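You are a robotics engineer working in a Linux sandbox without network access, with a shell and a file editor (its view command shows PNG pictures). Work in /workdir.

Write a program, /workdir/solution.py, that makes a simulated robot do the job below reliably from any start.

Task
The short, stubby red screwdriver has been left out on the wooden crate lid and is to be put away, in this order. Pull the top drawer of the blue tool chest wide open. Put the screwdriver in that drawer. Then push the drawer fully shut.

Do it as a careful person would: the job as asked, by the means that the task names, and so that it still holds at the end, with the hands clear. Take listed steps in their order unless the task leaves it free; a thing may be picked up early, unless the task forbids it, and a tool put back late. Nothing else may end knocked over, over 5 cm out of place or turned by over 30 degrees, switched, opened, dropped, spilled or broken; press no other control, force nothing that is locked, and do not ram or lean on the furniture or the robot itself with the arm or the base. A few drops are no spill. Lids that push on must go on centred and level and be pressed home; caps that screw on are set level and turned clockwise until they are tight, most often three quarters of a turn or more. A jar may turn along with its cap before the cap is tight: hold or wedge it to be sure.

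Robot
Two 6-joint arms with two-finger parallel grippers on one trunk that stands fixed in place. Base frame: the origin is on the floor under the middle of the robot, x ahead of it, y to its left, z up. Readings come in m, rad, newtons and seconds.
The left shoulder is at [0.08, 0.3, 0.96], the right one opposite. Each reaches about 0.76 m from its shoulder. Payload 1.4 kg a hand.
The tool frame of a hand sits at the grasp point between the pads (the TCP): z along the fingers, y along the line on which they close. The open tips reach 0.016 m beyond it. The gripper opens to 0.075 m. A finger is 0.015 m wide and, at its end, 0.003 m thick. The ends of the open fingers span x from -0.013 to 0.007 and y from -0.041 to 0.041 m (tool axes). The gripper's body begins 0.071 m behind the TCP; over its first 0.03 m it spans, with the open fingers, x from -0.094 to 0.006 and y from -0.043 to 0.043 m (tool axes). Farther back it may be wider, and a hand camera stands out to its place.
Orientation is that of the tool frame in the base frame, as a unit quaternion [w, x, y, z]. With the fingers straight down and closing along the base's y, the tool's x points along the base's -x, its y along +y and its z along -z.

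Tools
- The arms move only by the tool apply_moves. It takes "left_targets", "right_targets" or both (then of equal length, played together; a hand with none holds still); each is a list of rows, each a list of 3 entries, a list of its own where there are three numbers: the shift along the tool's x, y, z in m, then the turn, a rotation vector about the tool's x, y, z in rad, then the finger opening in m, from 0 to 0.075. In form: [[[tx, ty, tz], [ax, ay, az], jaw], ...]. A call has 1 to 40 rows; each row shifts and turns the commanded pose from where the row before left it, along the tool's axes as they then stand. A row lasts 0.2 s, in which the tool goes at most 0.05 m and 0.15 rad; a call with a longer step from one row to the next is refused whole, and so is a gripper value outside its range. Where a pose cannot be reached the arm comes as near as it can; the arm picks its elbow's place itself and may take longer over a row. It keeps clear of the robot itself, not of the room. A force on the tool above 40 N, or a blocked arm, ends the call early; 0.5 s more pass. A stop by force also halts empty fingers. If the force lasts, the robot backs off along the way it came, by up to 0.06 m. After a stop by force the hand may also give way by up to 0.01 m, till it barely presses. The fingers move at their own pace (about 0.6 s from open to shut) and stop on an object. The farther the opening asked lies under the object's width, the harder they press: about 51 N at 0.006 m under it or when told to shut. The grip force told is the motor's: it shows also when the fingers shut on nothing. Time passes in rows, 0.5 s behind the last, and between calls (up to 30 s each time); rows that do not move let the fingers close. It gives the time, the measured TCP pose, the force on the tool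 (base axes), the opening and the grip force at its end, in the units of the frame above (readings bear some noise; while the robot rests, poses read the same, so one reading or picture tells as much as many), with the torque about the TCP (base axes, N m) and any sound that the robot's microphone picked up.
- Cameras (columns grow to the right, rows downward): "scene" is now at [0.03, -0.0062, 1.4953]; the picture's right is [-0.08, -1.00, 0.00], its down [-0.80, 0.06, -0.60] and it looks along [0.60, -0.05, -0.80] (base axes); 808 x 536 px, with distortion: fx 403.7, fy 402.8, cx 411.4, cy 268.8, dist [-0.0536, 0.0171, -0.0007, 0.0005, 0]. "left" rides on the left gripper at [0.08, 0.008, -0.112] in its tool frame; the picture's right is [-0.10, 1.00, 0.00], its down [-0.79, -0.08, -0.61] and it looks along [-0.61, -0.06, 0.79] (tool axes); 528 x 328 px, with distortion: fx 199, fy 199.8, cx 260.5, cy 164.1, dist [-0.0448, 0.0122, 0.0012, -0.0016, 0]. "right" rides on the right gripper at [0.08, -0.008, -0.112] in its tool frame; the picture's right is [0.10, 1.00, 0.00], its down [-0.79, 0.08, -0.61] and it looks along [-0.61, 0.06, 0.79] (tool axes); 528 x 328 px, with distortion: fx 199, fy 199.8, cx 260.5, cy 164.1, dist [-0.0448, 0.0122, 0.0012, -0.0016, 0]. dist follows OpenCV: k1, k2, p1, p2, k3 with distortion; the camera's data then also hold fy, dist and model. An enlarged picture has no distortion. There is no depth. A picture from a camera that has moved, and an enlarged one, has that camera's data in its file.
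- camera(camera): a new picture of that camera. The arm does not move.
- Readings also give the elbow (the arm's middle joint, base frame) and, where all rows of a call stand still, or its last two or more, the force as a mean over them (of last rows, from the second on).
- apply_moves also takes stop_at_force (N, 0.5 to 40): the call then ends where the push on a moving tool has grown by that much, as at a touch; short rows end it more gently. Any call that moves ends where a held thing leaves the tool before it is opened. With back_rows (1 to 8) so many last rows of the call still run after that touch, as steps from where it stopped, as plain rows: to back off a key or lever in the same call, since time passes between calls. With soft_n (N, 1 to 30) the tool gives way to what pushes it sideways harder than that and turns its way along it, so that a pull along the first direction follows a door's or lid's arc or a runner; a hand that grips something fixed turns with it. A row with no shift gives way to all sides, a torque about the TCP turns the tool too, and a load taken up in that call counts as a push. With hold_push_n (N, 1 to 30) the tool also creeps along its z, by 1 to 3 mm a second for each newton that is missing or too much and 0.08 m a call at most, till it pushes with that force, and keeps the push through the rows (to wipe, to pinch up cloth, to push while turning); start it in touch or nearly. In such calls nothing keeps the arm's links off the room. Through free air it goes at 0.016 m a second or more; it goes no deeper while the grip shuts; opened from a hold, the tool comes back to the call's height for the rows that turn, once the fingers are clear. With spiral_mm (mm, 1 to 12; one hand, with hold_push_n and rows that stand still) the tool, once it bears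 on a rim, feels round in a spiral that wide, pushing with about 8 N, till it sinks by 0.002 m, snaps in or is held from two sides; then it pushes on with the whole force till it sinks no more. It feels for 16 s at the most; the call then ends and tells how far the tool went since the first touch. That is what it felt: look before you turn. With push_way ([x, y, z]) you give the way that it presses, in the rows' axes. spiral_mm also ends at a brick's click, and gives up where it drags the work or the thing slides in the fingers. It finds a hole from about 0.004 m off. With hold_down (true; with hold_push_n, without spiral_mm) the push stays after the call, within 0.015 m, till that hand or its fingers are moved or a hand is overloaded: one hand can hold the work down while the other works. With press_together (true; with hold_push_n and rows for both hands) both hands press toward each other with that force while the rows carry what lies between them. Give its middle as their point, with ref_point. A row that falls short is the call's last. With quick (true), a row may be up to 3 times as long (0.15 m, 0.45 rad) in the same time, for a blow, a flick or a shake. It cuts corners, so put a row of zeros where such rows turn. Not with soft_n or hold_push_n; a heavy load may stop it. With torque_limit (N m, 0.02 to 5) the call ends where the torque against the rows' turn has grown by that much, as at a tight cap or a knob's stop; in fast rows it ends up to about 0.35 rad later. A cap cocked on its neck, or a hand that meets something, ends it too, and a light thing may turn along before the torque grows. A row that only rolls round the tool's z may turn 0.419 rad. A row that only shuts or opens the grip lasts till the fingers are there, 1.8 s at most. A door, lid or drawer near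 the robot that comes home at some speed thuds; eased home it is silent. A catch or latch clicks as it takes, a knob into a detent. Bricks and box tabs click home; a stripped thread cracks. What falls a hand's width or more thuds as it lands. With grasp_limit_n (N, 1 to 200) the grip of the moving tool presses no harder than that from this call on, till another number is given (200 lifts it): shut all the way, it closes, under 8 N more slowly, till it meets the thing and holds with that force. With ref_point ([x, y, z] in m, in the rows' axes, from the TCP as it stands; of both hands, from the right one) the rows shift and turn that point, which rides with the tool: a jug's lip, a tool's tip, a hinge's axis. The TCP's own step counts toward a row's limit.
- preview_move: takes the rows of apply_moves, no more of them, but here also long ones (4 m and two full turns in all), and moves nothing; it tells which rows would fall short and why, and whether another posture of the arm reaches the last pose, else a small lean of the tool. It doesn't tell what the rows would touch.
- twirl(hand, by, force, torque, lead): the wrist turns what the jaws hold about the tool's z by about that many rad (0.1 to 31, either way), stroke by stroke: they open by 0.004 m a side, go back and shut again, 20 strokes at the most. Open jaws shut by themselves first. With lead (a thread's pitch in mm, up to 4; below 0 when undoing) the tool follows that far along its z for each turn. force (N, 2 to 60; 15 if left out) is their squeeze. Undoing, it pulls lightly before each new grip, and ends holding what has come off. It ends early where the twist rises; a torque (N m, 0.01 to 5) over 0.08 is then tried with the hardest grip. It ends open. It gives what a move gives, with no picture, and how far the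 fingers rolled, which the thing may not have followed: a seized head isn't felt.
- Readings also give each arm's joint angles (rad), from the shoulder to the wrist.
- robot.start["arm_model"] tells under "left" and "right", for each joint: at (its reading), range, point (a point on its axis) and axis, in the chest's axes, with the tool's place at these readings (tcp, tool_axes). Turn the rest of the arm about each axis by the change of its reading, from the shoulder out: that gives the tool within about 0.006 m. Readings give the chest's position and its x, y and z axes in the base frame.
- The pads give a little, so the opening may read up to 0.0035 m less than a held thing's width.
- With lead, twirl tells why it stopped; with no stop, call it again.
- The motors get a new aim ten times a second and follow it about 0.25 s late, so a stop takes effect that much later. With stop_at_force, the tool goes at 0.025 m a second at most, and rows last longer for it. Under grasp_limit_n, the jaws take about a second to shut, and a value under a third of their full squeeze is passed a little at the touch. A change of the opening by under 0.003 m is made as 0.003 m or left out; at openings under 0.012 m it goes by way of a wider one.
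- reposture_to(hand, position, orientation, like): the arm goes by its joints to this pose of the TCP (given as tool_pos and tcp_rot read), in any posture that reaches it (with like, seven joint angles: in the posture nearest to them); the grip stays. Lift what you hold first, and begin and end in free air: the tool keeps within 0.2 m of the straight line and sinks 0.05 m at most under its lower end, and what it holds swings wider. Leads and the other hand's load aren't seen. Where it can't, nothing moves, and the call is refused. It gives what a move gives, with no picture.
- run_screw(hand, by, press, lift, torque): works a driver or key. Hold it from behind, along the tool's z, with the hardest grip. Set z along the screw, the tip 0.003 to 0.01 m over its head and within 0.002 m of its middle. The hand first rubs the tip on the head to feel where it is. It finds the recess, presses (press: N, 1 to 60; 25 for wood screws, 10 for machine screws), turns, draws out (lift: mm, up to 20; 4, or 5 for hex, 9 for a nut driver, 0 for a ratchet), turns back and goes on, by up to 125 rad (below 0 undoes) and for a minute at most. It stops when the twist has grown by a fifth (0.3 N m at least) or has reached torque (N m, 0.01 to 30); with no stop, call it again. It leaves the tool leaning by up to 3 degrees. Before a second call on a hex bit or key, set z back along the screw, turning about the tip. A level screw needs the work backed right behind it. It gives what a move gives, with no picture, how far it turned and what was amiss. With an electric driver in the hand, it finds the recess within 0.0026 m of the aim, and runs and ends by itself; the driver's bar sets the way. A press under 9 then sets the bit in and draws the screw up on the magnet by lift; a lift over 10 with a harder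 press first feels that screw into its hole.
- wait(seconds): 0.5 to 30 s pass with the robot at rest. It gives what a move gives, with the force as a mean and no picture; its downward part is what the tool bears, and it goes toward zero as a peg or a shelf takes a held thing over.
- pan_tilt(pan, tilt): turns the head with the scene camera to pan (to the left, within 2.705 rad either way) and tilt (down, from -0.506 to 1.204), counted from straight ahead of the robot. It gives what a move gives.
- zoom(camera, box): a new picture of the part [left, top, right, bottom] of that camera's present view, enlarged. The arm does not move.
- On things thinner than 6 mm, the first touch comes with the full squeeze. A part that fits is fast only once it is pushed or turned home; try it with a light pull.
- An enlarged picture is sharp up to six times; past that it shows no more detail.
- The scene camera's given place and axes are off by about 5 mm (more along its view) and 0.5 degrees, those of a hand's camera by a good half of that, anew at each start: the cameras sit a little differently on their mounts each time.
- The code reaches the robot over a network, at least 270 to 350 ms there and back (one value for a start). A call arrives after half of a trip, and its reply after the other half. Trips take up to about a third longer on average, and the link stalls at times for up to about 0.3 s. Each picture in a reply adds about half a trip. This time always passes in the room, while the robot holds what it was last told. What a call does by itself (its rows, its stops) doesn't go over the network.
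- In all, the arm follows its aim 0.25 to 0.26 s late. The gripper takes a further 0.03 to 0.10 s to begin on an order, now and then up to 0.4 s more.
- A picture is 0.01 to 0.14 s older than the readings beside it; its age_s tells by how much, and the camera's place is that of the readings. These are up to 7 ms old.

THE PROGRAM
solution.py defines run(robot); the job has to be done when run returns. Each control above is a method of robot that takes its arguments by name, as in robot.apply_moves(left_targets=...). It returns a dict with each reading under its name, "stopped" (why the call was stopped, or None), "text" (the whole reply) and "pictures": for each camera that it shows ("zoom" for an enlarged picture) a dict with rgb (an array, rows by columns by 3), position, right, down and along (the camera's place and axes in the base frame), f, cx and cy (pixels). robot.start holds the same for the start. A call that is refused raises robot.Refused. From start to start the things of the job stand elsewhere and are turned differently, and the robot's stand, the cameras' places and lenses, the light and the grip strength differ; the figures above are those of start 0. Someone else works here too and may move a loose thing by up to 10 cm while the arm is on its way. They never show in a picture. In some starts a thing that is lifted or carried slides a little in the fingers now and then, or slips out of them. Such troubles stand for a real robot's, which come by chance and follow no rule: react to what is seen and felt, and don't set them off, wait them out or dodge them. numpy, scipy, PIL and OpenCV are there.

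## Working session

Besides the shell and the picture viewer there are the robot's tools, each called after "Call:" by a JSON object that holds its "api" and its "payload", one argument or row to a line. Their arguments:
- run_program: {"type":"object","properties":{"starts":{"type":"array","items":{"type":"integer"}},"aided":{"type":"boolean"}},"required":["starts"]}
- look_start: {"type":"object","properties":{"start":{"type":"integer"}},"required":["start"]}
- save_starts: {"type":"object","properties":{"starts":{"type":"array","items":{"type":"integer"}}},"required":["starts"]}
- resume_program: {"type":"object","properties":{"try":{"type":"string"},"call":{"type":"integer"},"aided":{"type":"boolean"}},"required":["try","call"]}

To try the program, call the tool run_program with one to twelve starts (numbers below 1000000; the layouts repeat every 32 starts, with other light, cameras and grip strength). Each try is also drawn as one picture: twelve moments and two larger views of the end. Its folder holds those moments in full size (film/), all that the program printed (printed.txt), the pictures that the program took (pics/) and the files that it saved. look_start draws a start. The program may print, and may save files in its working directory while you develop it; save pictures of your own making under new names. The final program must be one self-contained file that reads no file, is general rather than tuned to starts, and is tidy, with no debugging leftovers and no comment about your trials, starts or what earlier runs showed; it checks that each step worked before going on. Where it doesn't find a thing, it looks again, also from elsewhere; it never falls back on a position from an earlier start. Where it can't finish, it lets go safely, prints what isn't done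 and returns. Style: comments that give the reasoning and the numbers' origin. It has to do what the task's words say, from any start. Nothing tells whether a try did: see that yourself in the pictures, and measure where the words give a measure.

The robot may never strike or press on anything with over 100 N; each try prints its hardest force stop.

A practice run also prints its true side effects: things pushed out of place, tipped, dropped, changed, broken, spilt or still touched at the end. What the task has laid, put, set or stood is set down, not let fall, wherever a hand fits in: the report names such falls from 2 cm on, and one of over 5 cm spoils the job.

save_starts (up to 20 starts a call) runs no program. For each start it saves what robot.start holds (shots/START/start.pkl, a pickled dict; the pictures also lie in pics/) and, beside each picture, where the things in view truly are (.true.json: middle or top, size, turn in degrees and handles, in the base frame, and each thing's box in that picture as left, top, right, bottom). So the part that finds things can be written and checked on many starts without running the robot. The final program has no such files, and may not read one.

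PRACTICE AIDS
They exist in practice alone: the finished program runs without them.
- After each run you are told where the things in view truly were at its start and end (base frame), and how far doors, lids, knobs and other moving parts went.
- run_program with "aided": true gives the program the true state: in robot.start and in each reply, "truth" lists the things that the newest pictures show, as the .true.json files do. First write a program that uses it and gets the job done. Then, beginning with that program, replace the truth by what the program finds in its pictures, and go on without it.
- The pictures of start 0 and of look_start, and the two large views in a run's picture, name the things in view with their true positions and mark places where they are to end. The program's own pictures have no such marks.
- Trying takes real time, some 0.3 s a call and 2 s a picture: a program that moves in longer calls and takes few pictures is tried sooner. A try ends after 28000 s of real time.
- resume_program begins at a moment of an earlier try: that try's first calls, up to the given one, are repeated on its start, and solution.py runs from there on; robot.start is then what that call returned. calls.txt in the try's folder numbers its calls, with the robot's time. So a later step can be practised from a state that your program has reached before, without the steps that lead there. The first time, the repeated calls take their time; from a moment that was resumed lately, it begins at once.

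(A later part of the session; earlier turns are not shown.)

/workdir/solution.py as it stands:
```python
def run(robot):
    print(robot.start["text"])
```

View /workdir/pics/a.png

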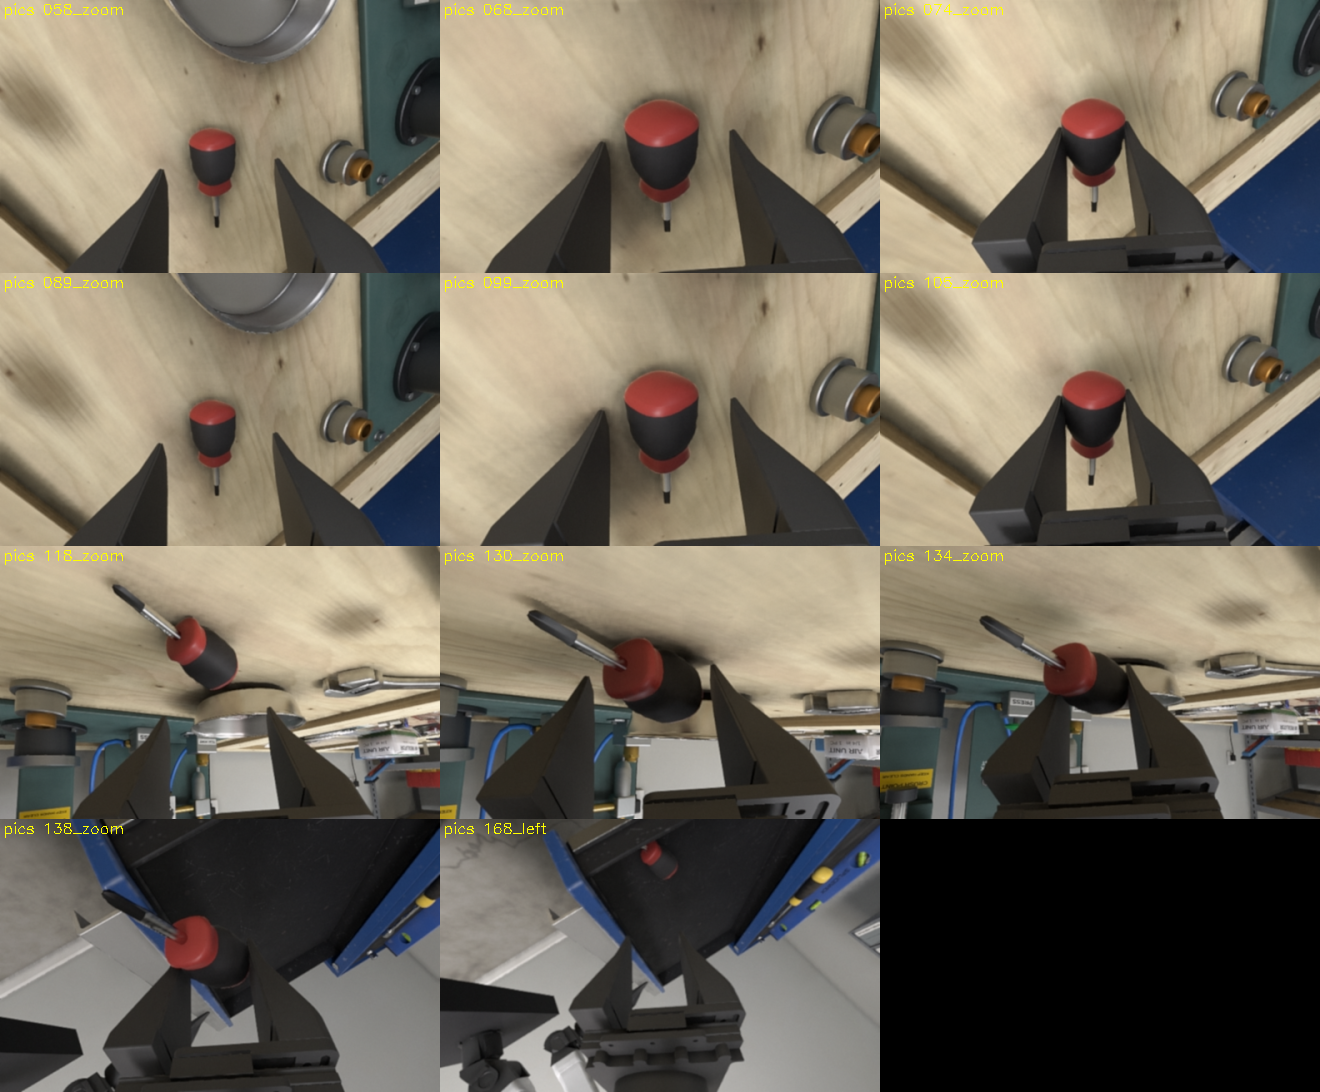

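Call:
{"api": "resume_program", "payload": {
  "try": "052_start263940",
  "call": 116
}}

```text
start 263940: the program ran to its end; ended at 194 s after 0 calls; force stops 2, the hardest at 40 N; side effects: stubby screwdriver is still touched; tool chest drawer6 is still touched; picture: runs/053_start263940/film.png
truly, at the start (base frame, m): top tool chest drawer middle [0.961, -0.36, 0.872], slid to 0.0 (shut 0.0, open 0.375); stubby screwdriver middle [0.699, 0.373, 0.816], turned -106.0 degrees; adjustable spanner middle [0.64, 0.65, 0.808], turned -65.0 degrees; steel parts dish middle [0.78, 0.52, 0.821], turned -90.0 degrees
truly, at the end (base frame, m): top tool chest drawer middle [0.586, -0.36, 0.872], slid to 0.375 (shut 0.0, open 0.375); stubby screwdriver middle [0.504, -0.081, 0.924], turned 111.0 degrees; top tool chest drawer inside top [0.676, -0.36, 0.852], turned -90.0 degrees
truly, parts that move: top tool chest drawer slides from 0 (shut) to 375 (open) mm: 0 at the start, 0 to 375 on the way, 375 at the end; second tool chest drawer slides from 0 (shut) to 375 (open) mm: 0 at the start, 0 to 0 on the way, 0 at the end; third tool chest drawer slides from 0 (shut) to 375 (open) mm: 0 at the start, 0 to 0 on the way, 0 at the end; fourth tool chest drawer slides from 0 (shut) to 375 (open) mm: 0 at the start, 0 to 0 on the way, 0 at the end; bronze bush slides from 0 (shut) to 12 (open) mm: 0 at the start, 0 to 0 on the way, 0 at the end; press button slides from 0 (shut) to 6 (open) mm: -0 at the start, -0 to -0 on the way, -0 at the end; press ram slides from 0 (shut) to 60 (open) mm: -0 at the start, -0 to -0 on the way, -0 at the end; pressure knob turns from 0 (shut) to 270 (open) degrees: 0 at the start, 0 to 0 on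 the way, 0 at the end
t: 194.2
left_tool_pos: [0.5149, -0.1113, 0.9285]
left_tcp_rot: [0.337, 0.729, 0.596, -0.029]
left_force: [-8.1, 7.4, -3.1]
left_moment: [0.01, 0.03, -0.01]
left_finger_gap: 0.0388
left_finger_force: 56.9
left_joint angles: [0.757, 0.908, 0.0, 0.859, 0.698, 1.435, -0.967]
left_elbow: [0.226, 0.1429, 1.1228]
right_tool_pos: [0.4392, -0.3979, 0.9048]
right_tcp_rot: [-0.488, 0.595, -0.498, 0.399]
right_force: [0.2, 0.5, 0.1]
right_moment: [0.08, -1.3, -0.05]
right_finger_gap: 0.0272
right_finger_force: 57.2
right_joint angles: [-0.384, 0.372, 0.0, 2.85, -1.407, 1.011, -1.691]
right_elbow: [0.1671, -0.3429, 1.206]
left joints allow a turn about the tool's z of: [1.047, -3.142]
chest position: [-0.0001, 0.0002, 0.9599]
chest axes: [[1.0, 0.0, 0.0], [0.0, 1.0, 0.0001], [0.0, -0.0001, 1.0]]
head pan, tilt: [0.55, 0.85]
stops so far: 2, the hardest at 40 N
```

Call:
{"api": "resume_program", "payload": {
  "try": "052_start263940",
  "call": 118
}}

```text
start 263940: the program ran to its end; ended at 197 s after 0 calls; force stops 0; side effects: stubby screwdriver is still touched; tool chest drawer6 is still touched; picture: runs/054_start263940/film.png
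truly, at the start (base frame, m): top tool chest drawer middle [0.961, -0.36, 0.872], slid to 0.0 (shut 0.0, open 0.375); stubby screwdriver middle [0.699, 0.373, 0.816], turned -106.0 degrees; adjustable spanner middle [0.64, 0.65, 0.808], turned -65.0 degrees; steel parts dish middle [0.78, 0.52, 0.821], turned -90.0 degrees
truly, at the end (base frame, m): top tool chest drawer middle [0.586, -0.36, 0.872], slid to 0.375 (shut 0.0, open 0.375); stubby screwdriver middle [0.525, -0.099, 0.918], turned 114.0 degrees; top tool chest drawer inside top [0.676, -0.36, 0.852], turned -90.0 degrees; nut driver middle [0.885, -0.362, 0.975], turned -91.0 degrees
truly, parts that move: top tool chest drawer slides from 0 (shut) to 375 (open) mm: 0 at the start, 0 to 375 on the way, 375 at the end
t: 196.8
left_tool_pos: [0.535, -0.1298, 0.9194]
left_tcp_rot: [0.367, 0.721, 0.588, -0.016]
left_force: [-0.3, 0.8, 3.8]
left_moment: [0.2, 0.19, -0.03]
left_finger_gap: 0.0384
left_finger_force: 56.9
left_joint angles: [0.763, 0.998, 0.0, 0.764, 0.634, 1.457, -0.965]
left_elbow: [0.235, 0.1329, 1.1028]
right_tool_pos: [0.4392, -0.3979, 0.9047]
right_tcp_rot: [-0.488, 0.595, -0.498, 0.399]
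right_force: [0.2, 0.2, 0.1]
right_moment: [0.07, -1.35, 0.03]
right_finger_gap: 0.0272
right_finger_force: 57.2
right_joint angles: [-0.384, 0.372, 0.0, 2.85, -1.407, 1.011, -1.691]
right_elbow: [0.1671, -0.3429, 1.206]
left joints allow a turn about the tool's z of: [1.047, -0.873]
chest position: [-0.0001, 0.0002, 0.9599]
chest axes: [[1.0, 0.0, 0.0], [0.0, 1.0, 0.0001], [0.0, -0.0001, 1.0]]
head pan, tilt: [0.55, 0.85]
stops so far: 2, the hardest at 40 N
```

Call:
{"api": "resume_program", "payload": {
  "try": "052_start263940",
  "call": 119
}}

```text
start 263940: the program ran to its end; ended at 199 s after 0 calls; force stops 0; side effects: stubby screwdriver is still touched; tool chest drawer6 is still touched; picture: runs/055_start263940/film.png
truly, at the start (base frame, m): top tool chest drawer middle [0.961, -0.36, 0.872], slid to 0.0 (shut 0.0, open 0.375); stubby screwdriver middle [0.699, 0.373, 0.816], turned -106.0 degrees; adjustable spanner middle [0.64, 0.65, 0.808], turned -65.0 degrees; steel parts dish middle [0.78, 0.52, 0.821], turned -90.0 degrees
truly, at the end (base frame, m): top tool chest drawer middle [0.586, -0.36, 0.872], slid to 0.375 (shut 0.0, open 0.375); stubby screwdriver middle [0.533, -0.109, 0.903], turned 116.0 degrees; top tool chest drawer inside top [0.676, -0.36, 0.852], turned -90.0 degrees; nut driver middle [0.885, -0.362, 0.975], turned -91.0 degrees
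truly, parts that move: top tool chest drawer slides from 0 (shut) to 375 (open) mm: 0 at the start, 0 to 375 on the way, 375 at the end
t: 198.4
left_tool_pos: [0.5435, -0.139, 0.8999]
left_tcp_rot: [0.391, 0.711, 0.585, -0.009]
left_force: [2.1, -0.7, 4.8]
left_moment: [0.08, 0.35, -0.1]
left_finger_gap: 0.0371
left_finger_force: 56.9
left_joint angles: [0.766, 1.018, 0.0, 0.838, 0.49, 1.47, -0.958]
left_elbow: [0.236, 0.1299, 1.0988]
right_tool_pos: [0.4392, -0.3979, 0.9047]
right_tcp_rot: [-0.488, 0.595, -0.498, 0.399]
right_force: [0.3, 0.6, 0.1]
right_moment: [0.14, -1.35, -0.04]
right_finger_gap: 0.0272
right_finger_force: 57.2
right_joint angles: [-0.384, 0.372, 0.0, 2.85, -1.407, 1.011, -1.691]
right_elbow: [0.1671, -0.3429, 1.206]
left joints allow a turn about the tool's z of: [1.047, -2.967]
chest position: [-0.0001, 0.0002, 0.9599]
chest axes: [[1.0, 0.0, 0.0], [0.0, 1.0, 0.0], [0.0, 0.0, 1.0]]
head pan, tilt: [0.55, 0.85]
stops so far: 2, the hardest at 40 N
```

Call:
{"api": "resume_program", "payload": {
  "try": "052_start263940",
  "call": 141
}}

```text
start 263940: the program ran to its end; ended at 226 s after 0 calls; force stops 0; side effects: tool chest drawer6 is still touched; picture: runs/056_start263940/film.png
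truly, at the start (base frame, m): top tool chest drawer middle [0.961, -0.36, 0.872], slid to 0.0 (shut 0.0, open 0.375); stubby screwdriver middle [0.699, 0.373, 0.816], turned -106.0 degrees; adjustable spanner middle [0.64, 0.65, 0.808], turned -65.0 degrees; steel parts dish middle [0.78, 0.52, 0.821], turned -90.0 degrees
truly, at the end (base frame, m): top tool chest drawer middle [0.586, -0.36, 0.872], slid to 0.375 (shut 0.0, open 0.375); stubby screwdriver middle [0.557, -0.104, 0.869], turned 122.0 degrees; top tool chest drawer inside top [0.676, -0.36, 0.852], turned -90.0 degrees
truly, parts that move: top tool chest drawer slides from 0 (shut) to 375 (open) mm: 0 at the start, 0 to 375 on the way, 375 at the end
t: 225.7
left_tool_pos: [0.4938, -0.082, 0.9999]
left_tcp_rot: [0.34, 0.726, 0.597, -0.025]
left_force: [-0.3, -1.2, -2.3]
left_moment: [-0.03, -0.07, 0.1]
left_finger_gap: 0.0452
left_finger_force: 0.0
left_joint angles: [0.747, 0.724, 0.0, 0.901, 0.831, 1.438, -0.97]
left_elbow: [0.203, 0.1679, 1.1578]
right_tool_pos: [0.4392, -0.3979, 0.9048]
right_tcp_rot: [-0.488, 0.595, -0.498, 0.399]
right_force: [0.5, 0.0, 0.1]
right_moment: [0.05, -1.27, 0.04]
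right_finger_gap: 0.0269
right_finger_force: 57.2
right_joint angles: [-0.384, 0.372, 0.0, 2.85, -1.408, 1.011, -1.691]
right_elbow: [0.1681, -0.3429, 1.206]
left joints allow a turn about the tool's z of: [1.047, -3.142]
chest position: [-0.0, 0.0001, 0.9599]
chest axes: [[1.0, 0.0, -0.0001], [0.0, 1.0, 0.0001], [0.0001, -0.0001, 1.0]]
head pan, tilt: [0.55, 0.85]
stops so far: 2, the hardest at 40 N
```

Call:
{"api": "resume_program", "payload": {
  "try": "052_start263940",
  "call": 63
}}

```text
start 263940: the program ran to its end; ended at 95 s after 0 calls; force stops 1, the hardest at 40 N; side effects: stubby screwdriver is still touched; tool chest drawer6 is still touched; picture: runs/057_start263940/film.png
truly, at the start (base frame, m): top tool chest drawer middle [0.961, -0.36, 0.872], slid to 0.0 (shut 0.0, open 0.375); stubby screwdriver middle [0.699, 0.373, 0.816], turned -106.0 degrees; adjustable spanner middle [0.64, 0.65, 0.808], turned -65.0 degrees; steel parts dish middle [0.78, 0.52, 0.821], turned -90.0 degrees
truly, at the end (base frame, m): top tool chest drawer middle [0.586, -0.36, 0.872], slid to 0.375 (shut 0.0, open 0.375); stubby screwdriver middle [0.694, 0.375, 0.817], turned -108.0 degrees; top tool chest drawer inside top [0.676, -0.36, 0.852], turned -90.0 degrees; steel parts dish middle [0.78, 0.52, 0.821], turned -90.0 degrees; bronze bush middle [0.85, 0.3, 0.832], slid to 0.0 (shut 0.0, open 0.012); rod gland middle [0.85, 0.3, 0.815], turned -90.0 degrees; adjustable spanner middle [0.64, 0.65, 0.808], turned -65.0 degrees; pressure switch middle [0.82, 0.64, 0.83], turned -90.0 degrees; press button middle [0.977, 0.445, 0.869], slid to -0.0 (shut 0.0, open 0.006); brass blanking cap middle [0.985, 0.57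, 0.868], turned -90.0 degrees; press ram middle [1.0, 0.3, 1.016], slid to -0.0 (shut 0.0, open 0.06); pressure knob middle [1.08, 0.517, 0.986], turned to 0.0 degrees (shut 0.0, open 270.0)
truly, parts that move: top tool chest drawer slides from 0 (shut) to 375 (open) mm: 0 at the start, 0 to 375 on the way, 375 at the end; second tool chest drawer slides from 0 (shut) to 375 (open) mm: 0 at the start, 0 to 0 on the way, 0 at the end; third tool chest drawer slides from 0 (shut) to 375 (open) mm: 0 at the start, 0 to 0 on the way, 0 at the end; fourth tool chest drawer slides from 0 (shut) to 375 (open) mm: 0 at the start, 0 to 0 on the way, 0 at the end; bronze bush slides from 0 (shut) to 12 (open) mm: 0 at the start, 0 to 0 on the way, 0 at the end; press button slides from 0 (shut) to 6 (open) mm: -0 at the start, -0 to -0 on the way, -0 at the end; press ram slides from 0 (shut) to 60 (open) mm: -0 at the start, -0 to -0 on the way, -0 at the end; pressure knob turns from 0 (shut) to 270 (open) degrees: 0 at the start, 0 to 0 on the way, 0 at the end
t: 94.4
left_tool_pos: [0.6974, 0.4001, 0.8264]
left_tcp_rot: [0.217, 0.765, 0.582, 0.173]
left_force: [-10.7, -1.2, 2.1]
left_moment: [-0.08, 0.08, -0.04]
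left_finger_gap: 0.0354
left_finger_force: 56.9
left_joint angles: [-0.147, 1.136, 0.0, 0.838, 0.641, 1.365, -1.932]
left_elbow: [0.317, 0.3379, 1.0708]
right_tool_pos: [0.4391, -0.3982, 0.9048]
right_tcp_rot: [-0.488, 0.595, -0.498, 0.398]
right_force: [1.2, 0.2, 0.1]
right_moment: [0.02, -1.24, -0.1]
right_finger_gap: 0.0272
right_finger_force: 57.2
right_joint angles: [-0.386, 0.367, 0.0, 2.85, -1.401, 1.011, -1.691]
right_elbow: [0.1661, -0.3429, 1.206]
left joints allow a turn about the tool's z of: [0.0, -0.524]
chest position: [-0.0001, 0.0001, 0.9599]
chest axes: [[1.0, 0.0, 0.0], [0.0, 1.0, 0.0001], [0.0, -0.0001, 1.0]]
head pan, tilt: [0.55, 0.85]
stops so far: 1, the hardest at 40 N
```

Call:
{"api": "resume_program", "payload": {
  "try": "052_start263940",
  "call": 88
}}

```text
start 263940: the program ran to its end; ended at 140 s after 0 calls; force stops 1, the hardest at 40 N; side effects: stubby screwdriver is still touched; tool chest drawer6 is still touched; picture: runs/058_start263940/film.png
truly, at the start (base frame, m): top tool chest drawer middle [0.961, -0.36, 0.872], slid to 0.0 (shut 0.0, open 0.375); stubby screwdriver middle [0.699, 0.373, 0.816], turned -106.0 degrees; adjustable spanner middle [0.64, 0.65, 0.808], turned -65.0 degrees; steel parts dish middle [0.78, 0.52, 0.821], turned -90.0 degrees
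truly, at the end (base frame, m): top tool chest drawer middle [0.586, -0.36, 0.872], slid to 0.3749 (shut 0.0, open 0.375); stubby screwdriver middle [0.687, 0.377, 0.817], turned -112.0 degrees; top tool chest drawer inside top [0.676, -0.36, 0.852], turned -90.0 degrees; steel parts dish middle [0.78, 0.52, 0.821], turned -90.0 degrees; bronze bush middle [0.85, 0.3, 0.832], slid to 0.0 (shut 0.0, open 0.012); rod gland middle [0.85, 0.3, 0.815], turned -90.0 degrees; adjustable spanner middle [0.64, 0.65, 0.808], turned -65.0 degrees; pressure switch middle [0.82, 0.64, 0.83], turned -90.0 degrees; press button middle [0.977, 0.445, 0.869], slid to -0.0 (shut 0.0, open 0.006); brass blanking cap middle [0.985, 0.57, 0.868], turned -90.0 degrees; press ram middle [1.0, 0.3, 1.016], slid to -0.0 (shut 0.0, open 0.06); pressure knob middle [1.08, 0.517, 0.986], turned to 0.0 degrees (shut 0.0, open 270.0)
truly, parts that move: top tool chest drawer slides from 0 (shut) to 375 (open) mm: 0 at the start, 0 to 375 on the way, 374.9 at the end; bronze bush slides from 0 (shut) to 12 (open) mm: 0 at the start, 0 to 0 on the way, 0 at the end; press button slides from 0 (shut) to 6 (open) mm: -0 at the start, -0 to -0 on the way, -0 at the end; press ram slides from 0 (shut) to 60 (open) mm: -0 at the start, -0 to -0 on the way, -0 at the end; pressure knob turns from 0 (shut) to 270 (open) degrees: 0 at the start, 0 to 0 on the way, 0 at the end
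t: 140.1
left_tool_pos: [0.6936, 0.4051, 0.8279]
left_tcp_rot: [0.211, 0.776, 0.572, 0.162]
left_force: [-10.6, -1.3, 2.2]
left_moment: [-0.05, 0.07, -0.02]
left_finger_gap: 0.0364
left_finger_force: 56.7
left_joint angles: [-0.159, 1.147, 0.0, 0.794, 0.705, 1.351, -1.974]
left_elbow: [0.317, 0.3409, 1.0678]
right_tool_pos: [0.4393, -0.3979, 0.9048]
right_tcp_rot: [-0.488, 0.596, -0.498, 0.399]
right_force: [0.3, 0.1, 0.1]
right_moment: [0.05, -1.2, 0.0]
right_finger_gap: 0.0272
right_finger_force: 57.2
right_joint angles: [-0.384, 0.368, 0.0, 2.85, -1.403, 1.011, -1.691]
right_elbow: [0.1671, -0.3429, 1.206]
left joints allow a turn about the tool's z of: [0.0, -0.524]
chest position: [-0.0001, 0.0001, 0.9599]
chest axes: [[1.0, 0.0, 0.0], [0.0, 1.0, 0.0001], [0.0, -0.0001, 1.0]]
head pan, tilt: [0.55, 0.85]
stops so far: 2, the hardest at 40 N
```

Call:
{"api": "resume_program", "payload": {
  "try": "052_start263940",
  "call": 113
}}

```text
start 263940: the program ran to its end; ended at 190 s after 0 calls; force stops 0; side effects: stubby screwdriver is still touched; tool chest drawer6 is still touched; picture: runs/059_start263940/film.png
truly, at the start (base frame, m): top tool chest drawer middle [0.961, -0.36, 0.872], slid to 0.0 (shut 0.0, open 0.375); stubby screwdriver middle [0.699, 0.373, 0.816], turned -106.0 degrees; adjustable spanner middle [0.64, 0.65, 0.808], turned -65.0 degrees; steel parts dish middle [0.78, 0.52, 0.821], turned -90.0 degrees
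truly, at the end (base frame, m): top tool chest drawer middle [0.586, -0.36, 0.872], slid to 0.375 (shut 0.0, open 0.375); stubby screwdriver middle [0.481, -0.05, 0.991], turned 112.0 degrees; top tool chest drawer inside top [0.676, -0.36, 0.852], turned -90.0 degrees
truly, parts that move: top tool chest drawer slides from 0 (shut) to 375 (open) mm: 0 at the start, 0 to 375 on the way, 375 at the end; bronze bush slides from 0 (shut) to 12 (open) mm: 0 at the start, 0 to 0 on the way, 0 at the end; press button slides from 0 (shut) to 6 (open) mm: -0 at the start, -0 to -0 on the way, -0 at the end; press ram slides from 0 (shut) to 60 (open) mm: -0 at the start, -0 to -0 on the way, -0 at the end; pressure knob turns from 0 (shut) to 270 (open) degrees: 0 at the start, 0 to 0 on the way, 0 at the end
t: 190.2
left_tool_pos: [0.4926, -0.079, 0.9952]
left_tcp_rot: [0.332, 0.726, 0.601, -0.029]
left_force: [-1.9, 1.3, -3.9]
left_moment: [-0.07, -0.04, 0.07]
left_finger_gap: 0.0388
left_finger_force: 56.9
left_joint angles: [0.742, 0.728, 0.0, 0.906, 0.841, 1.431, -0.969]
left_elbow: [0.204, 0.1679, 1.1568]
right_tool_pos: [0.4392, -0.398, 0.9048]
right_tcp_rot: [-0.488, 0.595, -0.498, 0.399]
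right_force: [0.3, 0.4, 0.1]
right_moment: [0.07, -1.29, -0.13]
right_finger_gap: 0.0272
right_finger_force: 57.2
right_joint angles: [-0.384, 0.372, 0.0, 2.85, -1.407, 1.011, -1.691]
right_elbow: [0.1671, -0.3429, 1.206]
left joints allow a turn about the tool's z of: [1.047, -3.142]
chest position: [-0.0001, 0.0002, 0.9599]
chest axes: [[1.0, 0.0, 0.0], [0.0, 1.0, 0.0001], [0.0, -0.0001, 1.0]]
head pan, tilt: [0.55, 0.85]
stops so far: 2, the hardest at 40 N
```

```bash
cd /workdir; cp solution_final_1905.py solution.py; md5sum solution.py runs/052_start263940/solution.py /tmp/final_keep.py; python3 -c "import solution; print(callable(solution.run))"; rm -rf __pycache__
```

```text
ba0498a65a44b603c4e67298a96a2fc3  solution.py
ba0498a65a44b603c4e67298a96a2fc3  runs/052_start263940/solution.py
ba0498a65a44b603c4e67298a96a2fc3  /tmp/final_keep.py
True
```

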